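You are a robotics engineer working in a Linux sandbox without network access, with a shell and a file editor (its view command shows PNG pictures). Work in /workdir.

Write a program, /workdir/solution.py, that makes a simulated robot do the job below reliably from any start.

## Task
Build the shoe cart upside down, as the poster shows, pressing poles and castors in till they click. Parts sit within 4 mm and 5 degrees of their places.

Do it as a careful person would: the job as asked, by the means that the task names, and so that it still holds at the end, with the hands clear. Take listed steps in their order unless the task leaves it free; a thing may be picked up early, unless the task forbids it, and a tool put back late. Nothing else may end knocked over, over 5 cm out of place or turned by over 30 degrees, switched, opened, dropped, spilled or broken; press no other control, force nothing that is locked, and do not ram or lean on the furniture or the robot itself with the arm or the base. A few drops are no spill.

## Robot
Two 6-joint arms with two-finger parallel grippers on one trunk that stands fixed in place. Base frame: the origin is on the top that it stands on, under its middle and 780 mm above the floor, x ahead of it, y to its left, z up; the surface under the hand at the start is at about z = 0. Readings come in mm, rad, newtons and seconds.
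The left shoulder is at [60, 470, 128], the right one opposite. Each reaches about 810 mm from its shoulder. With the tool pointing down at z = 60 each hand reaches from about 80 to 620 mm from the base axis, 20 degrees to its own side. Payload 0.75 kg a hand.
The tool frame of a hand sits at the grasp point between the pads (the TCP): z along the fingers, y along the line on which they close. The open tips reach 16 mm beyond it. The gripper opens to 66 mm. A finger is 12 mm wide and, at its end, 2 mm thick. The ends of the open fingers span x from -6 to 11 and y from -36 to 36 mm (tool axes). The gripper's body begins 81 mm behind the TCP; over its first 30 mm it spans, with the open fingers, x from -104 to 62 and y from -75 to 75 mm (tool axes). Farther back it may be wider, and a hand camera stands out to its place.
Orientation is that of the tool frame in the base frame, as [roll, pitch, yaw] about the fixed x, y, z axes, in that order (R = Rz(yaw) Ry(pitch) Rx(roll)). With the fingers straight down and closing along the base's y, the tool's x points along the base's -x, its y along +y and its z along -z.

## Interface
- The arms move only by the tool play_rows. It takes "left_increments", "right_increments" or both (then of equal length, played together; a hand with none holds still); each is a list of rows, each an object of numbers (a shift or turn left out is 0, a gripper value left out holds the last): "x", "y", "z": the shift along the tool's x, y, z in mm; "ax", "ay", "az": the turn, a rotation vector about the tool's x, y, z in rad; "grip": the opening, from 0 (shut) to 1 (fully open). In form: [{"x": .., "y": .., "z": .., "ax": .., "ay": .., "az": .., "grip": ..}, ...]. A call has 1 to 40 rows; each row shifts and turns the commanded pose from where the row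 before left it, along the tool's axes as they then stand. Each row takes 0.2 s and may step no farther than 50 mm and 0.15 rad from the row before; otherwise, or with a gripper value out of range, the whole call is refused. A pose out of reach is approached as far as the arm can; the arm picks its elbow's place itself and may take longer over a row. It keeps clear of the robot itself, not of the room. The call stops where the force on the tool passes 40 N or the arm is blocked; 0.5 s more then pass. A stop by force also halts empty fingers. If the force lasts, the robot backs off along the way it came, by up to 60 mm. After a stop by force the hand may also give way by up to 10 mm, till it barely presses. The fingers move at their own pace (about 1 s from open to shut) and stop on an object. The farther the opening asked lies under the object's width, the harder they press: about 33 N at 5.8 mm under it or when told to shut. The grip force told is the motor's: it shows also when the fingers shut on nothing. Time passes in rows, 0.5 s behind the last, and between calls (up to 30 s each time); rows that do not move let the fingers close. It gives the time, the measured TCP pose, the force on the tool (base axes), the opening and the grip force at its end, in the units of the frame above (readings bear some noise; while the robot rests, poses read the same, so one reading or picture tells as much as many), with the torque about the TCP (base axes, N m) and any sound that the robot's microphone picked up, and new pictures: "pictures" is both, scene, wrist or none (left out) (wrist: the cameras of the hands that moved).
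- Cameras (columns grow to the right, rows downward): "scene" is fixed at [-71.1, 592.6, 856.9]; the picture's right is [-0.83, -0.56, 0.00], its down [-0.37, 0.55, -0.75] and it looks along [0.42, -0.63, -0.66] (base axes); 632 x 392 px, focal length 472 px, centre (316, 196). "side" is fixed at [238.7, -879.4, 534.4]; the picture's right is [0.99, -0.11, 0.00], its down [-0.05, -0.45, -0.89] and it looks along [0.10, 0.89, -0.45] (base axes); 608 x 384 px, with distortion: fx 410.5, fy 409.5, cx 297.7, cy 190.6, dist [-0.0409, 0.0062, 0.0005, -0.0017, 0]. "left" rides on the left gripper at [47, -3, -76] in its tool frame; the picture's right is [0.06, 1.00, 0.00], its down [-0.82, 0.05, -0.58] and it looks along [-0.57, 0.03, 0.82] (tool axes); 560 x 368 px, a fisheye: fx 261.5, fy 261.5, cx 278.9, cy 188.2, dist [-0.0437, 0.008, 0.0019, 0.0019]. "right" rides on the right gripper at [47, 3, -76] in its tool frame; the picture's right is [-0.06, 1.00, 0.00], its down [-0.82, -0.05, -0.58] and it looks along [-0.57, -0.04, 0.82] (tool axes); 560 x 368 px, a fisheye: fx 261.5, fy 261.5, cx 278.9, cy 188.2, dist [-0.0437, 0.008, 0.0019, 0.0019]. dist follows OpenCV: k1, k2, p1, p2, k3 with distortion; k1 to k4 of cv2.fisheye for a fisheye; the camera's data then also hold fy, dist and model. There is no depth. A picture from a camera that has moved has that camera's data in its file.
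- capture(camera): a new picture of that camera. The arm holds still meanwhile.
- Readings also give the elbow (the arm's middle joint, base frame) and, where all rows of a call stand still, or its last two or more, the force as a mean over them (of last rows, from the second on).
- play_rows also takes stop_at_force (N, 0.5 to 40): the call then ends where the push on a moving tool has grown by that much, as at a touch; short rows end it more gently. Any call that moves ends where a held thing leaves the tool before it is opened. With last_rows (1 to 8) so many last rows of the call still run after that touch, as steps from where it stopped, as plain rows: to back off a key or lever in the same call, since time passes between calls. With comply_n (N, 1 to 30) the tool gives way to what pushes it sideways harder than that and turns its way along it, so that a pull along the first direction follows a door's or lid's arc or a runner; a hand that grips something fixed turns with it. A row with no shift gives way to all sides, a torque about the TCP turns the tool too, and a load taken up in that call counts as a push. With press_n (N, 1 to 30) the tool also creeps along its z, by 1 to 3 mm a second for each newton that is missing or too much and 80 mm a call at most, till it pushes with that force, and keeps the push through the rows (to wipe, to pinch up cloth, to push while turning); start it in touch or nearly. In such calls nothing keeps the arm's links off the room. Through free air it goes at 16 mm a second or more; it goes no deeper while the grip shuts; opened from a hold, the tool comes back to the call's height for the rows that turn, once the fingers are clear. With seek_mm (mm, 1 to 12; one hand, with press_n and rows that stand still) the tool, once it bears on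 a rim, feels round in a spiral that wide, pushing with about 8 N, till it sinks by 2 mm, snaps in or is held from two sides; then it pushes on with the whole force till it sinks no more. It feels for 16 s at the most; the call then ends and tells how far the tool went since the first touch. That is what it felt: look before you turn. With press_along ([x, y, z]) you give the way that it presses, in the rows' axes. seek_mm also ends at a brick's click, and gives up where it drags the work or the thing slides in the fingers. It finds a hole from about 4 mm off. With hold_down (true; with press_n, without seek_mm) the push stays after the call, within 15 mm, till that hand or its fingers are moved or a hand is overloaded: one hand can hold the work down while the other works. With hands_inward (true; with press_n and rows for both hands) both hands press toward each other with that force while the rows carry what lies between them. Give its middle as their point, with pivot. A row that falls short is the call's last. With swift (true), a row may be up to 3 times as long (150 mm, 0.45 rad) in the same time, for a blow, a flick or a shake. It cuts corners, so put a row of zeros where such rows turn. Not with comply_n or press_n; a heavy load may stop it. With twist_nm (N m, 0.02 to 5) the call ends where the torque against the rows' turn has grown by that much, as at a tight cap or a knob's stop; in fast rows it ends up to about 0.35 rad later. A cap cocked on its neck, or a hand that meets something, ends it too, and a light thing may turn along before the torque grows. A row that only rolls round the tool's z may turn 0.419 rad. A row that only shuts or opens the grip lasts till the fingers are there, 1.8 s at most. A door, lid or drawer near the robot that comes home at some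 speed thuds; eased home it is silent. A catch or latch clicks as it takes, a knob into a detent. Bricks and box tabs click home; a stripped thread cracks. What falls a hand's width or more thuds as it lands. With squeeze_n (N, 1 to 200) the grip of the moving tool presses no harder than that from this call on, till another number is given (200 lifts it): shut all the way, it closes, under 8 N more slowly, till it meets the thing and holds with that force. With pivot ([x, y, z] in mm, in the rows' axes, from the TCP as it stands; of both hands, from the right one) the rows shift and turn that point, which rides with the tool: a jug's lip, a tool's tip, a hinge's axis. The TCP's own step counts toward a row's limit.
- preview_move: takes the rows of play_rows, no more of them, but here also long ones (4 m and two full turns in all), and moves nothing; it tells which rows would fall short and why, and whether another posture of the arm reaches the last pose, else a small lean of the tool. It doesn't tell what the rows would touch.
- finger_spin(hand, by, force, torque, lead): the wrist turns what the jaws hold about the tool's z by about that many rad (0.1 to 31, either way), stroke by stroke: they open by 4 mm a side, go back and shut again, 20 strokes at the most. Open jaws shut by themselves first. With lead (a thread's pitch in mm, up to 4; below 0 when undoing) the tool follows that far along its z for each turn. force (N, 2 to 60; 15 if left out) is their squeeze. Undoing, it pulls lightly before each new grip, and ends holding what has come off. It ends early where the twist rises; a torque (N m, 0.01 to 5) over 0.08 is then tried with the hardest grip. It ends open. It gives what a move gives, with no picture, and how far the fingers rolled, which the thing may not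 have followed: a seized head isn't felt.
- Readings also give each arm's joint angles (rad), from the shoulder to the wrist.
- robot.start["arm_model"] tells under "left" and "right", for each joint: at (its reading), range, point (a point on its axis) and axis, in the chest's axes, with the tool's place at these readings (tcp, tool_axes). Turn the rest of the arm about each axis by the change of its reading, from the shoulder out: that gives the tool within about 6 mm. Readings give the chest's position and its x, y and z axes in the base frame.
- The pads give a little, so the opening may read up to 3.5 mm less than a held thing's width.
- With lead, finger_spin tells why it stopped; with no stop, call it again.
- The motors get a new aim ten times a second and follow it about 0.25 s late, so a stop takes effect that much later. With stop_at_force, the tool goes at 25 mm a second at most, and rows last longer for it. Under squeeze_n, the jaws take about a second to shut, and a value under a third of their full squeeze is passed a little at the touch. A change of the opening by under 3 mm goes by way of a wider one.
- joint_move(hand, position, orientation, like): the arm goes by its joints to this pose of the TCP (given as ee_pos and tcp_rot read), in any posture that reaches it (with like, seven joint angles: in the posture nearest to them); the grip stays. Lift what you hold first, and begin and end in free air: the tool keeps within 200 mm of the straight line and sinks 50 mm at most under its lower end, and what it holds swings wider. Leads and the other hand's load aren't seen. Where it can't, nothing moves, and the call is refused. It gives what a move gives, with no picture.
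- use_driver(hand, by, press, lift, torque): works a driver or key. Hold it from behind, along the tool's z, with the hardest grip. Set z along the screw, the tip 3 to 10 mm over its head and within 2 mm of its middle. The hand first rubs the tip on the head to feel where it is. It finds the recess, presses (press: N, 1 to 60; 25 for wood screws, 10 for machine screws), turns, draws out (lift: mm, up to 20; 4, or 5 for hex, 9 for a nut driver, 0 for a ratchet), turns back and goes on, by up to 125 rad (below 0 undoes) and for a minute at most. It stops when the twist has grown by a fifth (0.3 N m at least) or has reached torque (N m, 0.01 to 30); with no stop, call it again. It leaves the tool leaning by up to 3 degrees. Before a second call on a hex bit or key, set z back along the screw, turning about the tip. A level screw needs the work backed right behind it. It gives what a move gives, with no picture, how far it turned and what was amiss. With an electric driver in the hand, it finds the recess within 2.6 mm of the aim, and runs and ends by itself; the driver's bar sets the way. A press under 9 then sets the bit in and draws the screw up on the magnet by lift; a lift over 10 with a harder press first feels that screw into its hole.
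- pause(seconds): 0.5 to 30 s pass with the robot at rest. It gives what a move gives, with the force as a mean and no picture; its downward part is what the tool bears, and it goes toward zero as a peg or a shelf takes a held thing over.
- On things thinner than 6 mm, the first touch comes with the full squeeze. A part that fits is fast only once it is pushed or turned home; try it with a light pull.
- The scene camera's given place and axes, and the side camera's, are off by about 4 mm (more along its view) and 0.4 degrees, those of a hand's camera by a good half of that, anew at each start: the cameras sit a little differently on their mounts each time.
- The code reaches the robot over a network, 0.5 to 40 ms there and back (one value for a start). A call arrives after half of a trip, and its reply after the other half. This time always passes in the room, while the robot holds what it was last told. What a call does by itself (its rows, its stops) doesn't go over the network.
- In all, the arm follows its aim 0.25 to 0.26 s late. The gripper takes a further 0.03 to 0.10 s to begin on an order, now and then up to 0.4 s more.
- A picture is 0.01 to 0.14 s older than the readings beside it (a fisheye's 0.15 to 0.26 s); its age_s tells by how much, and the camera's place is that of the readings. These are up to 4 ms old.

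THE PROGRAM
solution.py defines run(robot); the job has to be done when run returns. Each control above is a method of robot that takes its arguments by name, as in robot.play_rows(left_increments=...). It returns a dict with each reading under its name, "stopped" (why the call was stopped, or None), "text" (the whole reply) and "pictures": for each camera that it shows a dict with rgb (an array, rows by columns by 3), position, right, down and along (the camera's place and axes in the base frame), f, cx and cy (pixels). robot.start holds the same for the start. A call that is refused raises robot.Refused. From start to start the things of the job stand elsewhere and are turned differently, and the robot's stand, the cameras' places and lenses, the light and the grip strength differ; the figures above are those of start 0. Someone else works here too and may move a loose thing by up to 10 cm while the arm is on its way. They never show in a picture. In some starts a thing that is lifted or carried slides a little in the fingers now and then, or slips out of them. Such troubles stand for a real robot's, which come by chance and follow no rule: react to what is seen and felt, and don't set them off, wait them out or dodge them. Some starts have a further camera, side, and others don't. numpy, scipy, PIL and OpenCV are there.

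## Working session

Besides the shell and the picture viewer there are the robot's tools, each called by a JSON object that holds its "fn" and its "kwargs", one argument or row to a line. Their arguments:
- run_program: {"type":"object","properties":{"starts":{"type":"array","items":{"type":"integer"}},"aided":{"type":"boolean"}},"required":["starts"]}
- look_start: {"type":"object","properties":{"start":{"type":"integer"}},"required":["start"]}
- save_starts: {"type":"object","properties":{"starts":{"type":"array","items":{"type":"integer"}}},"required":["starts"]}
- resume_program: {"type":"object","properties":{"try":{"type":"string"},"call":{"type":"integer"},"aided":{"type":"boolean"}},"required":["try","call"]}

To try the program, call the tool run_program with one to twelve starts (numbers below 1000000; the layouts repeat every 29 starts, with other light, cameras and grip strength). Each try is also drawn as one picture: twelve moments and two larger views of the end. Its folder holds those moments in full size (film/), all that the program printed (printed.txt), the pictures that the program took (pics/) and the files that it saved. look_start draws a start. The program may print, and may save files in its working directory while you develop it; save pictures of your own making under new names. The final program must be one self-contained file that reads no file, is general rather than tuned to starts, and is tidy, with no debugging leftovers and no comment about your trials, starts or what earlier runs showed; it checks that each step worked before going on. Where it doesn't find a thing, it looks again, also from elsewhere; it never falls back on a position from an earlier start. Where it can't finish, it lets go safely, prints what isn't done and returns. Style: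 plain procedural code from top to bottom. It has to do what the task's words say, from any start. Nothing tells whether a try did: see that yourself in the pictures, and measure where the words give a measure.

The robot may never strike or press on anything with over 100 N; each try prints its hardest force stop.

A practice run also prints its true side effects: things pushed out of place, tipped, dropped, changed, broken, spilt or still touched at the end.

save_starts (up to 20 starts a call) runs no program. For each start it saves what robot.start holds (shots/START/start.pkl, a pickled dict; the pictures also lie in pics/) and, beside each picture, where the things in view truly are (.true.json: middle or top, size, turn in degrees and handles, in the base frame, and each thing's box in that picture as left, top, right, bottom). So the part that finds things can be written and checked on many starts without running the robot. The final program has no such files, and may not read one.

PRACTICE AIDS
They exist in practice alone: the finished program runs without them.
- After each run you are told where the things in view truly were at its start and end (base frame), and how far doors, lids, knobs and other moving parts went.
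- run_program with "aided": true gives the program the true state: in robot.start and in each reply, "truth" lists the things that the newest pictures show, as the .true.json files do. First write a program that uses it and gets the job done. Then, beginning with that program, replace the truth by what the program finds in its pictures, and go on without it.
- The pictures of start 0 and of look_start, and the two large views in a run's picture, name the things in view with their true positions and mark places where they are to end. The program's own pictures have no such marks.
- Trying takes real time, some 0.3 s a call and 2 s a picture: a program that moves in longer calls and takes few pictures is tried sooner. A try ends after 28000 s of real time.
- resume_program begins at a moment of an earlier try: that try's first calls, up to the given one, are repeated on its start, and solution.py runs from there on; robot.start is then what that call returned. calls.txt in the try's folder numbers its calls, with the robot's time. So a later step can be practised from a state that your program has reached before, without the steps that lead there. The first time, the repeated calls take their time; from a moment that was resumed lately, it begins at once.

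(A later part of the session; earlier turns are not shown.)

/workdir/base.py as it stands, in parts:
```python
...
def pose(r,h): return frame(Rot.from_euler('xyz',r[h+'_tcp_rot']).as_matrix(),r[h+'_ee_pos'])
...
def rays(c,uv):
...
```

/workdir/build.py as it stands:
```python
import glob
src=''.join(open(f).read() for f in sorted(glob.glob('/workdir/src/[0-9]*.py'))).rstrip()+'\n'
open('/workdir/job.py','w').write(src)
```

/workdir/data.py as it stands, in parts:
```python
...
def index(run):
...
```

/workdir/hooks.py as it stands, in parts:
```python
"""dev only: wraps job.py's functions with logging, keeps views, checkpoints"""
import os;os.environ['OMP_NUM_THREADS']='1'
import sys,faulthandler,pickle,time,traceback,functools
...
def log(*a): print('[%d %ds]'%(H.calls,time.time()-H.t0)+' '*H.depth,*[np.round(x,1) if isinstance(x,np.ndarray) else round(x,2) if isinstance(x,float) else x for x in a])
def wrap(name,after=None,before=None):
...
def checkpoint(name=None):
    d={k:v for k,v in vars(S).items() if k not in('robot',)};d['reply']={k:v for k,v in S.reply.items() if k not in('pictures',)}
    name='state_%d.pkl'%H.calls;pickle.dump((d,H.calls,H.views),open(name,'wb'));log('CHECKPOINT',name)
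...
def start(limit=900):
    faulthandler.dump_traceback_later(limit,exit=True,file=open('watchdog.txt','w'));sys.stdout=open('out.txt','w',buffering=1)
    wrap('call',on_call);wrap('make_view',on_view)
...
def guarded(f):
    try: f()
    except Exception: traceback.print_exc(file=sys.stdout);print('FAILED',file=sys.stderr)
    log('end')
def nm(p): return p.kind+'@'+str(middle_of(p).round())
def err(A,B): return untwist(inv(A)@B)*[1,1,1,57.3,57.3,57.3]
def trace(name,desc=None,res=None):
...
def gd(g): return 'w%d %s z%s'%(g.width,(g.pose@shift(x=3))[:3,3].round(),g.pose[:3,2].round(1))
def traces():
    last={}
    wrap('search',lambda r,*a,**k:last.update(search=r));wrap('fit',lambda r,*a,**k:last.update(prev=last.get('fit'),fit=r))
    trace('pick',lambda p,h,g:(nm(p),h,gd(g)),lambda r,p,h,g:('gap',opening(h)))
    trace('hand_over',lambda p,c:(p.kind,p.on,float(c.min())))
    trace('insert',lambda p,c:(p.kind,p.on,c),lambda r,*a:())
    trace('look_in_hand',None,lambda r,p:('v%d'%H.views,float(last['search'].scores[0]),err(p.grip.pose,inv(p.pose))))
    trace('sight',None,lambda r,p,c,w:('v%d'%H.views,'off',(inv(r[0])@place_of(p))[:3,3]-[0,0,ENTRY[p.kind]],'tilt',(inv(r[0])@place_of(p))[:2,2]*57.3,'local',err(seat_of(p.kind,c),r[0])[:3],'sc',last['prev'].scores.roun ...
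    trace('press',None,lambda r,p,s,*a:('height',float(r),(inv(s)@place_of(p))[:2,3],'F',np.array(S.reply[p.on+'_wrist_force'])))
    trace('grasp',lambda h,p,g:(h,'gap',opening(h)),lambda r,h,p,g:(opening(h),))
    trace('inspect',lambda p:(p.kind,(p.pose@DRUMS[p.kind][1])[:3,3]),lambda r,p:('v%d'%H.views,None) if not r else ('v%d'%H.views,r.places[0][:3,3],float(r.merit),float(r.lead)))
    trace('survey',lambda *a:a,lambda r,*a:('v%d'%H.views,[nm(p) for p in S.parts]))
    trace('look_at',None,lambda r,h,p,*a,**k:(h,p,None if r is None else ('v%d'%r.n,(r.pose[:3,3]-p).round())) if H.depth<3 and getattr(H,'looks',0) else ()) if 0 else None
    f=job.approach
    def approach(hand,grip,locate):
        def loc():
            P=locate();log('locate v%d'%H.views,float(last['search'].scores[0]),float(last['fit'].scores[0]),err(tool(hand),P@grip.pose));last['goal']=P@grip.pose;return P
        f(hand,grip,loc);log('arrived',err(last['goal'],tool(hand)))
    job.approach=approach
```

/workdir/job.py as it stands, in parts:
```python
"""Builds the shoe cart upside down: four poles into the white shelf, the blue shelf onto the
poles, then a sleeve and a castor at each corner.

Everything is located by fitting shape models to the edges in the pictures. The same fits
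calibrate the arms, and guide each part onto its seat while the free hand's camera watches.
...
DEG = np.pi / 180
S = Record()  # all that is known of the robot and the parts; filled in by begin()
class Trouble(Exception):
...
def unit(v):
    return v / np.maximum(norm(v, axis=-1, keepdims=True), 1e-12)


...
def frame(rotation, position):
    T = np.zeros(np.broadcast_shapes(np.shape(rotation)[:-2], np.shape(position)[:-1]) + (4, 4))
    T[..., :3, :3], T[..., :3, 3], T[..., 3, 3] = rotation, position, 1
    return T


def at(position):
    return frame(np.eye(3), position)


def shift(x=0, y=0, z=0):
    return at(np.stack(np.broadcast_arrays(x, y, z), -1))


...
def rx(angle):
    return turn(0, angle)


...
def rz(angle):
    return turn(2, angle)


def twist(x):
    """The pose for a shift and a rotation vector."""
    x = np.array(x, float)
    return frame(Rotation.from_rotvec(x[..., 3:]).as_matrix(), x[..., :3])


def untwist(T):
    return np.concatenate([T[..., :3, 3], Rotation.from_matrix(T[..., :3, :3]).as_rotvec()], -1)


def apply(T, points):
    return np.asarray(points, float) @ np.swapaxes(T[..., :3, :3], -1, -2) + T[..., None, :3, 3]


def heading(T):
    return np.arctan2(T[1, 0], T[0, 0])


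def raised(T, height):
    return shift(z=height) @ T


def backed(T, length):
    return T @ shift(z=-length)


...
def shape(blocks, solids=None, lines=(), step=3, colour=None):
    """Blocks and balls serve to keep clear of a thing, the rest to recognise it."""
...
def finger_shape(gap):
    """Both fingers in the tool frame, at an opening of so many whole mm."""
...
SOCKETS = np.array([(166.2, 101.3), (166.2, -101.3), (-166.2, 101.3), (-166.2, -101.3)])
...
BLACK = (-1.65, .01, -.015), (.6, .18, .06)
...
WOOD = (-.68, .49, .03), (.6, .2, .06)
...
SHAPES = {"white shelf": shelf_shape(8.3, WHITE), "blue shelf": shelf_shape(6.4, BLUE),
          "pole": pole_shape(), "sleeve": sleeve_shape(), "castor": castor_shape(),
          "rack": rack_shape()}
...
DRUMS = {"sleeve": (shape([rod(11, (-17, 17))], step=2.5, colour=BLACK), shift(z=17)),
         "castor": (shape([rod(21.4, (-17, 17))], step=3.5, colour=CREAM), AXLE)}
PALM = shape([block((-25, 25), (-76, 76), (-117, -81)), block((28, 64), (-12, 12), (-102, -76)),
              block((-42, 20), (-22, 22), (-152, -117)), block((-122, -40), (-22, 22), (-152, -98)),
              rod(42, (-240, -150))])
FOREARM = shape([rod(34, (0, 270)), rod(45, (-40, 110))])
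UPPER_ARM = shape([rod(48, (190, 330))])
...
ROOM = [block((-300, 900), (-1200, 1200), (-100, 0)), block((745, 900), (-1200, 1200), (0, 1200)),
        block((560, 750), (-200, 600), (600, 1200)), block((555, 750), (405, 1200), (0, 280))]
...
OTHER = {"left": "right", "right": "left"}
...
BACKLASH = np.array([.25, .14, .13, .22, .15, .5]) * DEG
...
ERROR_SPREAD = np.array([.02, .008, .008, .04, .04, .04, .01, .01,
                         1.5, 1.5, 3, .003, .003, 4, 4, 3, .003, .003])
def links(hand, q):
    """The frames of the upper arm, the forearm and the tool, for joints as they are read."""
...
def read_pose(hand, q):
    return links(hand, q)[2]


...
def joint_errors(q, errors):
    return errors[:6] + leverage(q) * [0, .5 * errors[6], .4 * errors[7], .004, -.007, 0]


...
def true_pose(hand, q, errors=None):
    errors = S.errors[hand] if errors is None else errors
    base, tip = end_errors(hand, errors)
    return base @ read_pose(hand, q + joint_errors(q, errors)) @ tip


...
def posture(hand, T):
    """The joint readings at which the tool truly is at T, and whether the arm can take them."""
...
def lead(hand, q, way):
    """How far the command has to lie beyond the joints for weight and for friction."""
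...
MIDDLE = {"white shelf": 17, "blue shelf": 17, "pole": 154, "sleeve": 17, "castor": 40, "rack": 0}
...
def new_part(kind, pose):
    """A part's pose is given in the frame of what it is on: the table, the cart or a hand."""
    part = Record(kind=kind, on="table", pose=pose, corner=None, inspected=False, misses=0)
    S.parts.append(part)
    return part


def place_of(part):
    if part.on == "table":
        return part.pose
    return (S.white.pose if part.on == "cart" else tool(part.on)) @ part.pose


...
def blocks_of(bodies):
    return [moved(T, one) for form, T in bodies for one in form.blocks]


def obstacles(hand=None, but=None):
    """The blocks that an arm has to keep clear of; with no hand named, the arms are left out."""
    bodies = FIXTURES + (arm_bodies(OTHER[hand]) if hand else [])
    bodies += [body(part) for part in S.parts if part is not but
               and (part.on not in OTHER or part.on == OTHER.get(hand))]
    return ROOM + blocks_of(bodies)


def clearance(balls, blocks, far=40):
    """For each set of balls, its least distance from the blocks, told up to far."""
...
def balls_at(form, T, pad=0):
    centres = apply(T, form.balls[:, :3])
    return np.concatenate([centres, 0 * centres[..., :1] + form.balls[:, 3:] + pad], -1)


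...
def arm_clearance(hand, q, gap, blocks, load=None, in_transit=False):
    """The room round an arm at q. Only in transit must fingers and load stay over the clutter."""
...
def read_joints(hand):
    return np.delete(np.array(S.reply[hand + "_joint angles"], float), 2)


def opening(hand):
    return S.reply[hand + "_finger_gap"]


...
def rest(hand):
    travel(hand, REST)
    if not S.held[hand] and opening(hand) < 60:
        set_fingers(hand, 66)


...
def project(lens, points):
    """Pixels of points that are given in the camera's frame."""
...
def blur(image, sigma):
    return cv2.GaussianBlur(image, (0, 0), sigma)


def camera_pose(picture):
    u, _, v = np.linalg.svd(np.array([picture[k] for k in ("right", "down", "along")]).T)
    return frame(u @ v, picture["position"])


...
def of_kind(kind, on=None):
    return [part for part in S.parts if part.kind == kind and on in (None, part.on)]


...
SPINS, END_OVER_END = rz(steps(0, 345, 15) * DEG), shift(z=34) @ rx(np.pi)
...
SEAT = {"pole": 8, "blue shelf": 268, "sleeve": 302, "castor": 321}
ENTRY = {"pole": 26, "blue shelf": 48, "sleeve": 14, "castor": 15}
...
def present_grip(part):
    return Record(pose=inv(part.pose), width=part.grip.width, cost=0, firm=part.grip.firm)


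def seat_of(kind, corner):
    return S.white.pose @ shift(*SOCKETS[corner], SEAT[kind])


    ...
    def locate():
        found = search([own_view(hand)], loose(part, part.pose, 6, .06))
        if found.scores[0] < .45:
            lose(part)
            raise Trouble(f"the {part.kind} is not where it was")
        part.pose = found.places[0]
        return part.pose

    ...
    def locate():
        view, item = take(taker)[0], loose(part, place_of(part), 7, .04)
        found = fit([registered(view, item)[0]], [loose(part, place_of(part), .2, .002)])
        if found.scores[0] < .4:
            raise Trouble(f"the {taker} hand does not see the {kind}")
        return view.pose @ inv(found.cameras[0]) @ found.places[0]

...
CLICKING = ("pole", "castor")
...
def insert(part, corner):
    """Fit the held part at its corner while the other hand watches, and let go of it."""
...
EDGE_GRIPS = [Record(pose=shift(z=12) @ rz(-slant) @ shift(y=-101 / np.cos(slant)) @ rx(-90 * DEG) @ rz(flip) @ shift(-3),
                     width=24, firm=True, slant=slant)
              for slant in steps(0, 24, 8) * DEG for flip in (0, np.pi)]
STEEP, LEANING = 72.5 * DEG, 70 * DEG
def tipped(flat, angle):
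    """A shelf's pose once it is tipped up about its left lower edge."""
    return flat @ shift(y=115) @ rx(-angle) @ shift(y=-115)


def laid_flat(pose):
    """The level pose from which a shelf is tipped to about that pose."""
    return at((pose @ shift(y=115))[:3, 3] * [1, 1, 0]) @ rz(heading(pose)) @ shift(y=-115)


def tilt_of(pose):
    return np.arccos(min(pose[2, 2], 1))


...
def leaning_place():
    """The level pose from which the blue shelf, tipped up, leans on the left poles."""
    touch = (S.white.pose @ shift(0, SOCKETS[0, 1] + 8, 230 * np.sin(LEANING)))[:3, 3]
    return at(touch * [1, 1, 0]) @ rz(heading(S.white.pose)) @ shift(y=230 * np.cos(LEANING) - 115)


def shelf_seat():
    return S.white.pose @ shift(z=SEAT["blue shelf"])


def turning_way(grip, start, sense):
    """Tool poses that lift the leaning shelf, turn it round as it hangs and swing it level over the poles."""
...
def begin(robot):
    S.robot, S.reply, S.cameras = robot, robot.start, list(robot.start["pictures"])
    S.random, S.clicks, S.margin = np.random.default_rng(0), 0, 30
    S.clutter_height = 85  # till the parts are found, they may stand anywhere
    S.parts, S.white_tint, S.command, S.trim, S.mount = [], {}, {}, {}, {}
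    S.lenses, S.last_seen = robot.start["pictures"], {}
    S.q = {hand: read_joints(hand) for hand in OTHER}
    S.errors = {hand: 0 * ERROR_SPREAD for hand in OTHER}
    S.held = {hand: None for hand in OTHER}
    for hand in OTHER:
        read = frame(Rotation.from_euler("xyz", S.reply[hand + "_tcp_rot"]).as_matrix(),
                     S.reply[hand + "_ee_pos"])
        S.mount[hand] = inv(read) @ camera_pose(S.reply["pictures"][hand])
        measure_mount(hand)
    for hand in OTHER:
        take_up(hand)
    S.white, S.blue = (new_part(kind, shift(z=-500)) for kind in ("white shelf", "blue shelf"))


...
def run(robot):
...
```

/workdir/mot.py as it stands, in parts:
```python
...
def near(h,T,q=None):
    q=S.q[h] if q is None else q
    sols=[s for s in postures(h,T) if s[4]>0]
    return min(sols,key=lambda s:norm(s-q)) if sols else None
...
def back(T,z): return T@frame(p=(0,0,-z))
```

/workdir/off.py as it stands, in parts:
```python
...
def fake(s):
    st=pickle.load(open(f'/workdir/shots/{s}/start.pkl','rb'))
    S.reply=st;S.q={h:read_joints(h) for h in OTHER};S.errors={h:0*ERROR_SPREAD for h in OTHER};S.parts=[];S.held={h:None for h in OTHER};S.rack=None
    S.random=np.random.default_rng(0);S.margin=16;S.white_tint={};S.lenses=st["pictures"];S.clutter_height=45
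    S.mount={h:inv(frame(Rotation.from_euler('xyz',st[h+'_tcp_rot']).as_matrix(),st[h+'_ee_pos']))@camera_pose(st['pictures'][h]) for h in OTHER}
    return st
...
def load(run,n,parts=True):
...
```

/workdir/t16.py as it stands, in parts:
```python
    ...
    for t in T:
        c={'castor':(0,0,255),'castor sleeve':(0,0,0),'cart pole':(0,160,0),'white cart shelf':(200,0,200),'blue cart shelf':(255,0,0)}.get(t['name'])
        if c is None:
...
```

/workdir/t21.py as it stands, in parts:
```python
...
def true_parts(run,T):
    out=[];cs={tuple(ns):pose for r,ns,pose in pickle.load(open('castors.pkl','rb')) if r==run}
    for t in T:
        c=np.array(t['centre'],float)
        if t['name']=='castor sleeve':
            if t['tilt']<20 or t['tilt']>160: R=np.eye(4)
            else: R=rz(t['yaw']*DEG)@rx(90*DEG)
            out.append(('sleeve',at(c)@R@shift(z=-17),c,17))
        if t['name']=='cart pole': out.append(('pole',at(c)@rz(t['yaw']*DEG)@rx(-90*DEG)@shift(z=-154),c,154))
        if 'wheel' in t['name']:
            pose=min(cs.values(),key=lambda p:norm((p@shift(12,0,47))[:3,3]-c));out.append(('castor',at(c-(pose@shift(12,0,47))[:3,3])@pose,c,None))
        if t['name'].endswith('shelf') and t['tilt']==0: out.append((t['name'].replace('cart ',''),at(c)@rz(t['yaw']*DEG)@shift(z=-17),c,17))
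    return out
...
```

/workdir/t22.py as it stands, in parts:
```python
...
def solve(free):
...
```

```bash
cd /workdir; cat > sim.py <<'EOF'
"""dev: a crude stand-in for the robot, with a renderer, to shake out the logic offline"""
import os;os.environ['OMP_NUM_THREADS']='1'
import sys,pickle,time,copy,tab,build,job
from job import *
cv2.setNumThreads(1)
def rgb_of(t): return 190*np.exp(np.linalg.solve(np.array([[1/3,1,-.5],[1/3,0,1],[1/3,-1,-.5]]).T,np.array(t,float)))-8
def world(s,rng):
    P=[];cs=[p for r,ns,p in pickle.load(open('/workdir/castors.pkl','rb'))]
    T=tab.things(s)
    for t in T:
        c=np.array(t['centre'],float);n=t['name'];Y=rz(t['yaw']*DEG)
        if n=='castor sleeve': k,p='sleeve',at(c)@(np.eye(4) if t['tilt']<20 or t['tilt']>160 else Y@rx(90*DEG))@shift(z=-17)
        elif n=='cart pole': k,p='pole',at(c)@Y@rx(-90*DEG)@shift(z=-154)
        elif n=='castor':
            p=rz(rng.uniform(0,6.28))@cs[rng.integers(len(cs))];p=at(c-(p@shift(z=30))[:3,3])@p;k='castor'
        elif n.endswith('cart shelf'): k,p=n.replace('cart ',''),at(c)@Y@rx(-t['tilt']*DEG*(1 if 'blue' in n else 1))@shift(z=-17)
        else: continue
        if not any(q.kind==k and norm(q.pose[:3,3]-p[:3,3])<6 for q in P): P.append(Record(kind=k,pose=p,hand=None))
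    poles=np.array([p.pose@shift(z=154) for p in P if p.kind=='pole']);x,y,_=poles[:,:3,2].mean(0)
    P.append(Record(kind='rack',pose=at(np.r_[poles[:,:2,3].mean(0),28])@rz(np.arctan2(y,x)),hand=None))
    for p in P:
        if p.kind=='castor':
            bl=blocks_of([(SHAPES[q.kind],q.pose) for q in P if q.kind in('rack','white shelf')])+ROOM[:1]
            p.pose=raised(p.pose,-30)
            for _ in range(90):
                if clearance(balls_at(SHAPES['castor'],p.pose),bl)>-1 and p.pose[2,3]>0: break
                p.pose=raised(p.pose,1)
    return P
class Robot:
    class Refused(Exception): pass
    def __init__(r,s,render=True,errors=1):
        r.rng=np.random.default_rng(s);st=pickle.load(open(f'/workdir/shots/{s}/start.pkl','rb'));r.st=st;r.P=world(s,r.rng);r.do_render=render
        r.q={h:np.delete(np.array(st[h+'_joint angles'],float),2) for h in OTHER};r.cmd={h:read_pose(h,r.q[h]) for h in OTHER};r.gap={h:66. for h in OTHER}
        r.err={h:errors*.7*ERROR_SPREAD*r.rng.normal(size=18) for h in OTHER};r.back={h:r.q[h].copy() for h in OTHER}
        r.mount={h:inv(frame(Rotation.from_euler('xyz',st[h+'_tcp_rot']).as_matrix(),st[h+'_ee_pos']))@camera_pose(st['pictures'][h]) for h in OTHER}
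        r.rays={};r.t=0;r.calls=0;r.pics=0;r.text='';r.want=16;r.white=[p for p in r.P if p.kind=='white shelf'][0];r.worst=99
        r.start={**st,**r.reply(),'pictures':{c:r.picture(c) for c in st['pictures']}}
    def tool(r,h): return true_pose(h,r.back[h],r.err[h])
    def place(r,p): return r.tool(p.hand)@p.pose if p.hand else p.pose
    def reply(r):
        r.calls+=1;d={'stopped':None,'text':r.text,'pictures':{},'time_s':r.t};r.text=''
        for h in OTHER: d.update({h+'_joint angles':np.insert(r.q[h],2,0).round(3).tolist(),h+'_finger_gap':r.gap[h],h+'_wrist_force':[0,0,0]})
        return d
    def ik(r,h,T):
        keep=S.errors;S.errors={h:np.zeros(18)};q=posture(h,T)[0];S.errors=keep;return q+joint_errors(q,np.zeros(18))
    def move(r,h,T):
        r.cmd[h]=T;c=r.ik(h,T);r.q[h]=np.clip(r.q[h],c-lead(h,r.q[h],1)+BACKLASH*.5,c-lead(h,r.q[h],-1)-BACKLASH*.5);r.back[h]=np.clip(r.back[h],r.q[h]-BACKLASH,r.q[h]+BACKLASH)
        for p in r.P:
            if p.hand==h and p.kind in SEAT:
                ends=np.c_[SOCKETS,np.zeros(4)] if p.kind=='blue shelf' else np.zeros((1,3))
                e=apply(inv(r.white.pose)@r.place(p),ends if p.kind!='sleeve' else [(0,0,0),(0,0,34)]);e=e if p.kind!='sleeve' else e[e[:,2].argmin()][None]
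                off=e[:,None,:2]-SOCKETS;d=norm(off,axis=2).min(1);z=e[:,2].min()-SEAT[p.kind]
                if d.max()<15 and z<ENTRY[p.kind]<=getattr(p,'z',99): print('   ENTER',p.kind,'miss',d.round(1),'z',(e[:,2]-SEAT[p.kind]).round(1))
                p.z=z
                if p.kind in CLICKING and d.max()<4 and z<1 and not getattr(p,'fast',0): p.fast=1;r.text='heard: snap'
    def check(r,h):
        loads=[p for p in r.P if p.hand==h];u,f,_=links(h,r.back[h]);T=r.tool(h)
        balls=np.vstack([balls_at(FOREARM,f),balls_at(PALM,T)]);bl=blocks_of([(SHAPES[p.kind],r.place(p)) for p in r.P if p.hand!=h])+ROOM
        c=float(clearance(balls,bl))
        if c<2 and c<r.worst: print('   CLOSE arm',h,round(c,1))
        r.worst=c
    def play_rows(r,left_increments=None,right_increments=None,**k):
        h,rows=('left',left_increments) if left_increments else ('right',right_increments);r.t+=.5
        assert 0<len(rows)<=40
        for row in rows:
            x=np.array([row.get(a,0) for a in('x','y','z','ax','ay','az')]);r.t+=.2
            if norm(x[:3])>50 or norm(x[3:])>.15: raise r.Refused('row too long %s'%x)
            if 'grip' in row: r.grip(h,row['grip']*66);r.t+=.6
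            else: r.move(h,r.cmd[h]@twist(x));r.check(h)
        return r.reply()
    def grip(r,h,gap):
        T=r.tool(h);r.gap[h]=gap
        for p in r.P:
            if p.hand==h and gap>0:
                p.pose,p.hand=r.place(p),None
                if p.kind in SEAT:
                    L=inv(r.white.pose)@p.pose
                    if p.kind=='sleeve' and L[2,2]<0: L=L@END_OVER_END
                    xy=np.zeros(2) if p.kind=='blue shelf' else SOCKETS[norm(SOCKETS-L[:2,3],axis=1).argmin()]
                    if norm(L[:2,3]-xy)<8 and abs(L[2,3]-SEAT[p.kind])<20: p.pose=r.white.pose@shift(*xy,SEAT[p.kind])@rz(np.pi if p.kind=='blue shelf' else heading(L));print('   SEATED',p.kind)
                    elif p.kind=='blue shelf': print('   shelf let go',p.pose[:3,3].round(),round(tilt_of(p.pose)/DEG));p.pose=tipped(laid_flat(p.pose),LEANING if tilt_of(p.pose)>.8 else 0)
                    else: print('   LET GO',p.kind,p.pose[:3,3].round())
        if gap==0:
            d=[float(clearance(np.r_[apply(T,[(3,0,8)])[0],0][None],blocks_of([(SHAPES[p.kind],r.place(p))]))) if p.kind==r.want[0] else 99 for p in r.P]
            p=r.P[int(np.argmin(d))]
            if min(d)<14:
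                rel=inv(T)@r.place(p);e=untwist(r.want[2].pose@rel) if 0 else (rel@shift(z=MIDDLE[p.kind]))[:3,3]-(inv(r.want[2].pose)@shift(z=MIDDLE[p.kind]))[:3,3];print('   GRASP',p.kind,'off',e.round(1))
                p.pose,p.hand=shift(y=-e[1]*(p.kind!='blue shelf'))@rel,h;r.gap[h]=r.want[1]-1
    def joint_move(r,hand,position,orientation,like): r.t+=1;r.move(hand,frame(Rotation.from_euler('xyz',orientation).as_matrix(),position));return r.reply()
    def pause(r,seconds): r.t+=seconds;return r.reply()
    def capture(r,camera): r.pics+=1;return {'stopped':None,'text':'','pictures':{camera:r.picture(camera)}}
    def picture(r,c):
        lens=dict(r.st['pictures'][c]);C=r.tool(c)@r.mount[c] if c in OTHER else camera_pose(lens)
        if not r.do_render: return lens
        H,W=lens['rgb'].shape[:2]
        if c not in r.rays:
            px=np.stack(np.meshgrid(np.arange(W),np.arange(H)),-1).reshape(-1,2).astype(float);f=np.array([lens['f'],lens.get('fy',lens['f'])]);u=(px-[lens['cx'],lens['cy']])/f
            def ray(u):
                if lens.get('model')!='fisheye': return np.c_[u,np.ones(len(u))]
                a=norm(u,axis=1)+1e-9;return np.c_[u*(np.sin(a)/a)[:,None],np.cos(a)]
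            for _ in range(6): u+=(px-project(lens,100*ray(u)))/f
            r.rays[c]=np.float32(unit(ray(u)))
        eye=C[:3,3];rays=r.rays[c]@np.float32(C[:3,:3].T);depth=np.where(rays[:,2]<-.02,-eye[2]/np.minimum(rays[:,2],-.02),1e4);col=np.where((depth<1500)[:,None],rgb_of(WOOD[0]),[140,135,125]).astype(np.float32)
        bodies=[(p.kind,SHAPES[p.kind],r.place(p)) for p in r.P]
        for h in OTHER:
            u,f,_=links(h,r.back[h]);bodies+=[('arm',finger_shape(round(r.gap[h])),r.tool(h))]+([('arm',PALM,r.tool(h)),('arm',FOREARM,f),('arm',UPPER_ARM,u)] if h!=c else [])
        light=unit(np.array([.3,.2,1.]))
        for kind,form,T in bodies:
            o=(eye-T[:3,3])@T[:3,:3]
            for n,s in enumerate(form.solids):
                m=T[:3,:3]@(s.middle-o);b=rays@np.float32(m);near=np.flatnonzero((m@m-b*b<s.radius**2)&(b>-s.radius))
                if not len(near): continue
                pl=s.planes.copy()
                if 'shelf' in kind and n: pl[pl[:,2]>.9,3]-=1.5
                loc=rays[near]@np.float32(T[:3,:3]);sl=loc@np.float32(pl[:,:3].T)+1e-9;d=np.float32(-(pl[:,:3]@o+pl[:,3]))/sl
                en=np.where(sl<0,d,-1e9);k=en.argmax(1);en=en[np.arange(len(k)),k];hit=(en>0)&(en<np.where(sl>0,d,1e9).min(1))&(en<depth[near])
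                i=near[hit];depth[i]=en[hit];N=pl[k[hit],:3];X=o+loc[hit]*en[hit,None]
                base=rgb_of(BLACK[0]) if kind=='arm' or (kind=='pole' and n==1) else rgb_of(form.colour[0])*(.8 if kind=='rack' else 1.12)
                sh=.78+.22*(N@T[:3,:3].T@light)
                if 'shelf' in kind and n: sh=np.where((N[:,2]>.9)&(norm(X[:,:2]-SOCKETS[n-1],axis=1)<(8.3 if 'white' in kind else 6.4)),.55,sh*.95)
                if kind=='sleeve': sh=np.where((abs(N[:,2])>.9)&(norm(X[:,:2],axis=1)<6),.4,sh)
                col[i]=base*sh[:,None]
        im=blur(col.reshape(H,W,3),.6)+r.rng.normal(size=(H,W,1)).astype(np.float32)*1.5
        lens['rgb']=im.clip(0,255).astype(np.uint8)
        if c in OTHER:
            R=read_pose(c,r.q[c])@r.mount[c];lens.update(position=R[:3,3],right=R[:3,0],down=R[:3,1],along=R[:3,2])
        return lens
def attach(robot):
    g=job.grasp
    def grasp(hand,part,grip): robot.want=(part.kind,grip.width,grip);return g(hand,part,grip)
    job.grasp=grasp
def known(robot):
    """skip the finding: the program is told the truth"""
    def prepare():
        S.errors=dict(robot.err);S.mount=dict(robot.mount);S.parts=[];S.white_tint={h:np.array([np.log(190),0,0]) for h in list(OTHER)+['scene','side']};S.margin=18;S.clutter_height=45
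        for p in robot.P:
            n=new_part(p.kind,p.pose.copy());n.inspected=True
            if p.kind=='white shelf': S.white=n
            if p.kind=='blue shelf': S.blue=n
        for h in OTHER: rest(h)
    job.prepare=prepare
def blind(robot):
    """no pictures at all: every fit finds what is expected"""
    def same(views,things,*a,**k):
        things=things if isinstance(things,list) else [things]+list(a[0] if a else [])
        return Record(cameras=np.array([v.pose for v in views]),poses=np.array([t.pose for t in things]),places=[t.pose@t.bodies[0][1] for t in things],scores=np.ones(len(things)),tally=np.full((len(views),len(things),2),99.),covariance=np.eye(60))
    job.search=job.fit=same;job.measure_mount=lambda h:None;job.is_seen=lambda *a:True
    job.make_view=lambda c,p,**k:Record(camera=c,pose=tool(c)@S.mount[c],spread=np.ones(6),lens=None)
    job.sight=lambda part,corner,*v:seat_of(part.kind,corner);job.inspect=lambda p:Record(places=[p.pose],merit=1,lead=1)
EOF
cat > dry.py <<'EOF'
"""dry.py mode starts...: mode blind | known | full"""
import sys,sim
from hooks import *
import hooks
mode=sys.argv[1];s=int(sys.argv[2])
robot=sim.Robot(s,render=mode!='blind');sim.attach(robot)
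faulthandler.dump_traceback_later(1500,exit=True)
os.makedirs('dry/%s%d'%(mode,s),exist_ok=True);os.chdir('dry/%s%d'%(mode,s));sys.stdout=open('out.txt','w',buffering=1)
if mode!='full': sim.known(robot)
if mode=='blind': sim.blind(robot)
else: wrap('make_view',on_view)
wrap('call',on_call);traces(mode!='blind')
guarded(lambda:job.run(robot))
print('TOTAL sim %d s, %d calls, %d pictures, cpu %d'%(robot.t,robot.calls,robot.pics,time.process_time()))
EOF
python - <<'EOF'
s=open('/workdir/hooks.py').read()
a=s.index('def traces():')
s=s[:a]+'''def truth_of(kind,pose):
    """the true thing nearest to a pose, from the newest pictures"""
    name={'pole':'cart pole','sleeve':'castor sleeve','castor':'castor','blue shelf':'blue cart shelf','white shelf':'white cart shelf'}[kind]
    m=(pose@shift(z={'castor':23.5}.get(kind,MIDDLE[kind])))[:3,3];T=[t for t in getattr(H,'last_truth',None) or [] if t['name']==name]
    if not T: return ()
    t=min(T,key=lambda t:norm(m-t['centre']));return ('| true',t['centre'],'y%d t%d'%(t['yaw'],t['tilt']),'mine',m)
def traces(full=True):
    last={}
    wrap('search',lambda r,*a,**k:last.update(search=r));wrap('fit',lambda r,*a,**k:last.update(prev=last.get('fit'),fit=r))
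    wrap('offset_between',lambda r,*a,**k:last.update(ob=r));wrap('judged',lambda r,*a,**k:last.update(judged=r))
    trace('pick',lambda p,h,g:(nm(p),h,gd(g)),lambda r,p,h,g:('gap',opening(h)))
    trace('hand_over',lambda p,c:(p.kind,p.on,float(c.min())))
    trace('insert',lambda p,c:(p.kind,p.on,c,gd(present_grip(p))),lambda r,p,c:('white',S.white.pose[:3,3],float(heading(S.white.pose)/DEG),*truth_of('white shelf',S.white.pose)))
    trace('put_down',lambda p:(p.kind,))
    for n in ('find_shelves','calibrate','uncover_white','fit_blue_shelf','lower_shelf','finish'): trace(n,lambda:(),lambda r:('white',S.white.pose[:3,3],float(heading(S.white.pose)/DEG),'blue',place_of(S.blue)[:3,3],*truth_of('blue shelf',place_of(S.blue))))
    trace('move_by_rim',lambda t,a:(float(a/DEG),),lambda r,*a:());trace('take_shelf',lambda g,gap:(gap,),lambda r,*a:('gap',opening('left'),*truth_of('blue shelf',place_of(S.blue))));trace('find_again',lambda s:(s.kind,),lambda r,s:(s.pose[:3,3],))
    trace('plan_turning',None,lambda r:(float(r[0].slant/DEG),r[0].pose[:3,0],r[1]))
    trace('fit_next',lambda k,c:(k,c),lambda r,*a:(checkpoint() if full else '',))
    trace('survey',lambda *a:a,lambda r,*a:('v%d'%H.views,[nm(p) for p in S.parts]))
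    trace('press',None,lambda r,p,s,*a:('height',float(r),(inv(s)@place_of(p))[:2,3],'F',np.array(S.reply[p.on+'_wrist_force'])))
    if not full: return
    trace('look_in_hand',None,lambda r,p:('v%d'%H.views,float(last['search'].scores[0]),err(p.grip.pose,inv(p.pose)),'gap',opening(p.on)))
    trace('sight',None,lambda r,p,c,*w:('v%d'%H.views,'off',(inv(r)@place_of(p))[:3,3]-[0,0,ENTRY[p.kind]],'tilt',(inv(r)@place_of(p))[:2,2]*57.3,'local',err(seat_of(p.kind,c),r)[:3],'doubt',float(last['ob'][1]),'sc',last['prev'].scores.round(2).tolist(),*truth_of(p.kind,place_of(p))))
    trace('poise',None,lambda r,p,s:('off',(inv(s)@place_of(p))[:3,3]-[0,0,ENTRY[p.kind]],'tilt',(inv(s)@place_of(p))[:2,2]*57.3))
    trace('shelf_in_cart',None,lambda r,v:('v%d'%H.views,err(shift(z=268)@rz(np.pi),r),last['search'].scores.round(2).tolist(),*truth_of('blue shelf',S.white.pose@r)))
    trace('is_seen',None,lambda r,p,v:('v%d'%H.views,r,float(last['judged'].merit),*truth_of(p.kind,place_of(p))))
    trace('grasp',None,lambda r,h,p,g:(h,opening(h),*truth_of(p.kind,place_of(p))))
    trace('inspect',lambda p:(p.kind,(p.pose@DRUMS[p.kind][1])[:3,3]),lambda r,p:('v%d'%H.views,None) if not r else ('v%d'%H.views,r.places[0][:3,3],float(r.merit),float(r.lead)))
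    f=job.approach
    def approach(hand,grip,locate):
        def loc():
            P=locate();log('locate v%d'%H.views,float(last['search'].scores[0]),float(last['fit'].scores[0]),err(tool(hand),P@grip.pose));last['goal']=P@grip.pose;return P
        f(hand,grip,loc);log('arrived',err(last['goal'],tool(hand)))
    job.approach=approach
'''
open('/workdir/hooks.py','w').write(s)
EOF
(timeout 500 python dry.py blind 6 & timeout 500 python dry.py blind 4; wait); cat dry/blind6/out.txt | cut -c1-200 | head -120
```

```text
Traceback (most recent call last):
  File "/workdir/dry.py", line 6, in <module>
    robot=sim.Robot(s,render=mode!='blind');sim.attach(robot)
  File "/workdir/sim.py", line 32, in __init__
    r.rng=np.random.default_rng(s);st=pickle.load(open(f'/workdir/shots/{s}/start.pkl','rb'));r.st=st;r.P=world(s,r.rng);r.do_render=render
                                                                                                          ~~~~~^^^^^^^^^
  File "/workdir/sim.py", line 11, in world
    c=np.array(t['centre'],float);n=t['name'];Y=rz(t['yaw']*DEG)
                                                   ~^^^^^^^
KeyError: 'yaw'
Traceback (most recent call last):
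  File "/workdir/dry.py", line 6, in <module>
    robot=sim.Robot(s,render=mode!='blind');sim.attach(robot)
  File "/workdir/sim.py", line 32, in __init__
    r.rng=np.random.default_rng(s);st=pickle.load(open(f'/workdir/shots/{s}/start.pkl','rb'));r.st=st;r.P=world(s,r.rng);r.do_render=render
                                                                                                          ~~~~~^^^^^^^^^
  File "/workdir/sim.py", line 11, in world
    c=np.array(t['centre'],float);n=t['name'];Y=rz(t['yaw']*DEG)
                                                   ~^^^^^^^
KeyError: 'yaw'
cat: dry/blind6/out.txt: No such file or directory
```

```bash
cd /workdir; sed -i "s/Y=rz(t\['yaw'\]\*DEG)/Y=rz(t.get('yaw',0)*DEG)/" sim.py; (timeout 500 python dry.py blind 6 & timeout 500 python dry.py blind 4; wait); cat dry/blind6/out.txt | cut -c1-200 | head -120
```

```text
[4 0s] > uncover_white
[4 0s] < uncover_white white [385.   5.   0.] 0.0 blue [385. 270.   0.]
[4 0s] > fit_next pole [0, 1, 2, 3]
[4 1s]  > pick pole@[ 385. -393.   28.] right w16 [ -4.   0. 141.] z[ 0.9  0.  -0.3]
   GRASP pole off [-0.5 -2.2  0.9]
[18 1s]  < pick gap 15
[18 2s]  > insert pole right 0 w16 [ -4.  -0. 141.] z[ 0.9  0.  -0.3]
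   ENTER pole miss [1.3] z [25.4]
[40 3s]    HEARD ['heard: snap']
[41 3s]   < press height 0.04 [ 0.4 -0.7] F [0 0 0]
   SEATED pole
[43 3s]  < insert white [385.   5.   0.] -0.0
[43 3s] < fit_next 
[43 3s] > fit_next pole [1, 2, 3]
[43 4s]  > pick pole@[ 385. -353.   28.] right w16 [ -4.   0. 141.] z[ 0.9  0.  -0.3]
   GRASP pole off [-0.5 -1.4  0.9]
[56 4s]  < pick gap 15
[56 4s]  > insert pole right 1 w16 [ -4.  -0. 141.] z[ 0.9 -0.  -0.3]
   ENTER pole miss [1.] z [25.5]
[77 5s]    HEARD ['heard: snap']
[78 5s]   < press height -1.41 [ 0.5 -1.2] F [0 0 0]
   SEATED pole
[80 5s]  < insert white [385.   5.   0.] 0.0
[80 5s] < fit_next 
[80 5s] > fit_next pole [2, 3]
[80 6s]  > pick pole@[ 385. -313.   28.] right w16 [ -4.   0. 141.] z[ 0.9  0.  -0.3]
   GRASP pole off [-0.4 -1.   0.9]
[93 7s]  < pick gap 15
[93 7s]  > insert pole right 2 w16 [ -4.   0. 141.] z[ 0.9 -0.  -0.3]
   ENTER pole miss [0.9] z [24.6]
[111 7s]    HEARD ['heard: snap']
[112 7s]   < press height -0.36 [ 0.9 -0.2] F [0 0 0]
   SEATED pole
[114 7s]  < insert white [385.   5.   0.] 0.0
[114 7s] < fit_next 
[114 7s] > fit_next pole [3]
[114 8s]  > pick pole@[ 385. -273.   28.] right w16 [ -4.   0. 141.] z[ 0.9  0.  -0.3]
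   GRASP pole off [-0.6 -1.1  1. ]
[127 8s]  < pick gap 15
[127 8s]  > insert pole right 3 w16 [ -4.  -0. 141.] z[ 0.9  0.  -0.3]
   ENTER pole miss [1.] z [25.]
[147 9s]    HEARD ['heard: snap']
[148 9s]   < press height -1.57 [-0.3 -1.3] F [0 0 0]
   SEATED pole
[150 9s]  < insert white [385.   5.   0.] 0.0
[150 9s] < fit_next 
[150 9s] > fit_blue_shelf
[150 9s]  > move_by_rim 72.5
[150 9s]   > take_shelf 29
   GRASP blue shelf off [-0.5  1.5 -0.3]
[161 11s]   < take_shelf gap 17
   shelf let go [386. 160. 106.] 72
[167 11s]  < move_by_rim
[167 11s]  ! plan_turning no way to turn the blue shelf
[167 11s] ! fit_blue_shelf no way to turn the blue shelf
trying again: no way to turn the blue shelf
[168 11s] > fit_blue_shelf
[168 11s]  ! plan_turning no way to turn the blue shelf
[168 11s] ! fit_blue_shelf no way to turn the blue shelf
trying again: no way to turn the blue shelf
[169 11s] > fit_blue_shelf
[169 11s]  ! plan_turning no way to turn the blue shelf
[169 11s] ! fit_blue_shelf no way to turn the blue shelf
trying again: no way to turn the blue shelf
[170 11s] > fit_blue_shelf
[170 11s]  ! plan_turning no way to turn the blue shelf
[170 11s] ! fit_blue_shelf no way to turn the blue shelf
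trying again: no way to turn the blue shelf
[171 11s] > fit_blue_shelf
[171 11s]  ! plan_turning no way to turn the blue shelf
[171 11s] ! fit_blue_shelf no way to turn the blue shelf
trying again: no way to turn the blue shelf
[172 11s] > fit_blue_shelf
[172 11s]  ! plan_turning no way to turn the blue shelf
[172 11s] ! fit_blue_shelf no way to turn the blue shelf
trying again: no way to turn the blue shelf
giving up (fit_blue_shelf did not work in 6 attempts); not done: the blue shelf, the sleeves, the castors
[173 11s] > finish
[175 12s] < finish white [385.   5.   0.] 0.0 blue [385.  153.6 108.1]
[175 12s] end
TOTAL sim 237 s, 146 calls, 30 pictures, cpu 12
```

```bash
cd /workdir; cat > t40.py <<'EOF'
import sim
from job import *
np.set_printoptions(suppress=True,linewidth=200,precision=2)
def setup(s,errors=0):
    robot=sim.Robot(s,render=False,errors=errors);sim.known(robot);sim.blind(robot);begin=sim.job.begin;begin(robot);sim.job.prepare()
    for p,c in zip(of_kind('pole'),range(4)): p.on='cart';p.pose=shift(*SOCKETS[c],8)
    S.blue.pose=tipped(leaning_place(),LEANING);return robot
if __name__=='__main__':
  setup(6);blocks=obstacles('left',S.blue)
  for grip,sense in product(EDGE_GRIPS[:2],(1,-1)):
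    start=S.blue.pose@grip.pose;home=shelf_seat()@rz(np.pi)@grip.pose
    way=np.array([backed(start,66),start,*turning_way(grip,start,sense),home,backed(home,45)])
    q,ok=posture('left',way);print(grip.slant,grip.pose[:3,0],sense)
    for T,a,o in zip(way,q,ok): print('  ',T[:3,3].round(),T[:3,2],T[:3,0],a,o,arm_clearance('left',a,46,blocks).round())
EOF
python t40.py
```

```text
0.0 [1. 0. 0.] 1
   [382. 108. 269.] [ 0.    0.34 -0.94] [1. 0. 0.] [ 0.93  0.82  0.2  -0.3   2.38 -2.4 ] False 40.0
   [382. 130. 207.] [ 0.    0.34 -0.94] [1. 0. 0.] [ 0.9   0.63  0.74 -0.24  2.04 -2.32] True 32.0
   [382. 155. 237.] [ 0.    0.34 -0.94] [1. 0. 0.] [ 0.87  0.56  0.77 -0.25  2.08 -2.36] True 39.0
   [340. 300. 350.] [ 0.  0. -1.] [1. 0. 0.] [ 0.55 -0.02  1.18 -0.    1.98 -2.6 ] True 40.0
   [340. 380. 350.] [-0.  0. -1.] [0.5  0.87 0.  ] [ 0.31 -0.14  1.31 -0.    1.97 -1.78] True 40.0
   [340. 380. 350.] [-0. -0. -1.] [-0.5   0.87  0.  ] [ 0.31 -0.14  1.31  0.    1.97 -0.74] True 40.0
   [340. 380. 350.] [-0. -0. -1.] [-1.  0.  0.] [ 0.31 -0.14  1.31  0.    1.97  0.31] True 40.0
   [340. 380. 355.] [-0.   -0.71 -0.71] [-1.  0. -0.] [-0.18 -0.23  1.59  0.81  1.85  0.02] True 40.0
   [340. 380. 368.] [-0. -1.  0.] [-1.  0. -0.] [-0.37 -0.17  1.96  1.48  1.93 -0.24] True 40.0
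   [388. 106. 368.] [-0. -1.  0.] [-1.  0.  0.] [ 0.46  0.04  1.72  1.66  1.11 -0.21] True 40.0
   [388. 106. 280.] [-0. -1.  0.] [-1.  0.  0.] [ 0.46  0.14  1.91  1.79  1.16 -0.52] True 40.0
   [388. 151. 280.] [-0. -1.  0.] [-1.  0.  0.] [ 0.35  0.08  1.98  1.74  1.26 -0.52] True 40.0
0.0 [1. 0. 0.] -1
   [382. 108. 269.] [ 0.    0.34 -0.94] [1. 0. 0.] [ 0.93  0.82  0.2  -0.3   2.38 -2.4 ] False 40.0
   [382. 130. 207.] [ 0.    0.34 -0.94] [1. 0. 0.] [ 0.9   0.63  0.74 -0.24  2.04 -2.32] True 32.0
   [382. 155. 237.] [ 0.    0.34 -0.94] [1. 0. 0.] [ 0.87  0.56  0.77 -0.25  2.08 -2.36] True 39.0
   [340. 300. 350.] [ 0.  0. -1.] [1. 0. 0.] [ 0.55 -0.02  1.18 -0.    1.98 -2.6 ] True 40.0
   [340. 380. 350.] [ 0.  0. -1.] [ 0.5  -0.87  0.  ] [ 0.31 -0.14  1.31 -0.    1.97  2.41] True 40.0
   [340. 380. 350.] [ 0. -0. -1.] [-0.5  -0.87  0.  ] [ 0.31 -0.14  1.31  0.    1.97  1.36] True 40.0
   [340. 380. 350.] [ 0. -0. -1.] [-1. -0.  0.] [ 0.31 -0.14  1.31  0.    1.97  0.31] True 40.0
   [340. 380. 355.] [-0.   -0.71 -0.71] [-1.  0. -0.] [-0.18 -0.23  1.59  0.81  1.85  0.02] True 40.0
   [340. 380. 368.] [-0. -1.  0.] [-1.  0. -0.] [-0.37 -0.17  1.96  1.48  1.93 -0.24] True 40.0
   [388. 106. 368.] [-0. -1.  0.] [-1.  0.  0.] [ 0.46  0.04  1.72  1.66  1.11 -0.21] True 40.0
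   [388. 106. 280.] [-0. -1.  0.] [-1.  0.  0.] [ 0.46  0.14  1.91  1.79  1.16 -0.52] True 40.0
   [388. 151. 280.] [-0. -1.  0.] [-1.  0.  0.] [ 0.35  0.08  1.98  1.74  1.26 -0.52] True 40.0
0.0 [-1.  0. -0.] 1
   [388. 108. 269.] [ 0.    0.34 -0.94] [-1. -0. -0.] [ 0.92  0.83  0.2  -0.3   2.37  0.73] False 40.0
   [388. 130. 207.] [ 0.    0.34 -0.94] [-1. -0. -0.] [ 0.89  0.66  0.69 -0.24  2.05  0.81] True 32.0
   [388. 155. 237.] [ 0.    0.34 -0.94] [-1. -0. -0.] [ 0.86  0.58  0.72 -0.26  2.09  0.76] True 39.0
   [340. 300. 350.] [ 0.  0. -1.] [-1. -0. -0.] [ 0.55 -0.02  1.18 -0.    1.98  0.55] True 40.0
   [340. 380. 350.] [-0.  0. -1.] [-0.5  -0.87 -0.  ] [ 0.31 -0.14  1.31 -0.    1.97  1.36] True 40.0
   [340. 380. 350.] [-0. -0. -1.] [ 0.5  -0.87 -0.  ] [ 0.31 -0.14  1.31  0.    1.97  2.41] True 40.0
   [340. 380. 350.] [-0. -0. -1.] [ 1.  0. -0.] [ 0.31 -0.14  1.31  0.    1.97 -2.83] True 40.0
   [340. 380. 355.] [-0.   -0.71 -0.71] [ 1. -0. -0.] [-0.18 -0.23  1.59  0.81  1.85 -3.12] False 40.0
   [340. 380. 368.] [-0. -1.  0.] [ 1. -0. -0.] [-0.37 -0.17  1.96  1.48  1.93  2.9 ] True 40.0
   [382. 106. 368.] [-0. -1.  0.] [ 1. -0. -0.] [0.47 0.02 1.74 1.67 1.11 2.92] True 40.0
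   [382. 106. 280.] [-0. -1.  0.] [ 1. -0. -0.] [0.47 0.12 1.93 1.8  1.15 2.61] True 40.0
   [382. 151. 280.] [-0. -1.  0.] [ 1. -0. -0.] [0.35 0.07 2.   1.74 1.26 2.62] True 40.0
0.0 [-1.  0. -0.] -1
   [388. 108. 269.] [ 0.    0.34 -0.94] [-1. -0. -0.] [ 0.92  0.83  0.2  -0.3   2.37  0.73] False 40.0
   [388. 130. 207.] [ 0.    0.34 -0.94] [-1. -0. -0.] [ 0.89  0.66  0.69 -0.24  2.05  0.81] True 32.0
   [388. 155. 237.] [ 0.    0.34 -0.94] [-1. -0. -0.] [ 0.86  0.58  0.72 -0.26  2.09  0.76] True 39.0
   [340. 300. 350.] [ 0.  0. -1.] [-1. -0. -0.] [ 0.55 -0.02  1.18 -0.    1.98  0.55] True 40.0
   [340. 380. 350.] [ 0.  0. -1.] [-0.5   0.87 -0.  ] [ 0.31 -0.14  1.31 -0.    1.97 -0.74] True 40.0
   [340. 380. 350.] [ 0. -0. -1.] [ 0.5   0.87 -0.  ] [ 0.31 -0.14  1.31  0.    1.97 -1.78] True 40.0
   [340. 380. 350.] [ 0. -0. -1.] [ 1.  0. -0.] [ 0.31 -0.14  1.31  0.    1.97 -2.83] True 40.0
   [340. 380. 355.] [-0.   -0.71 -0.71] [ 1. -0. -0.] [-0.18 -0.23  1.59  0.81  1.85 -3.12] False 40.0
   [340. 380. 368.] [-0. -1.  0.] [ 1. -0. -0.] [-0.37 -0.17  1.96  1.48  1.93  2.9 ] True 40.0
   [382. 106. 368.] [-0. -1.  0.] [ 1. -0. -0.] [0.47 0.02 1.74 1.67 1.11 2.92] True 40.0
   [382. 106. 280.] [-0. -1.  0.] [ 1. -0. -0.] [0.47 0.12 1.93 1.8  1.15 2.61] True 40.0
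   [382. 151. 280.] [-0. -1.  0.] [ 1. -0. -0.] [0.35 0.07 2.   1.74 1.26 2.62] True 40.0
```

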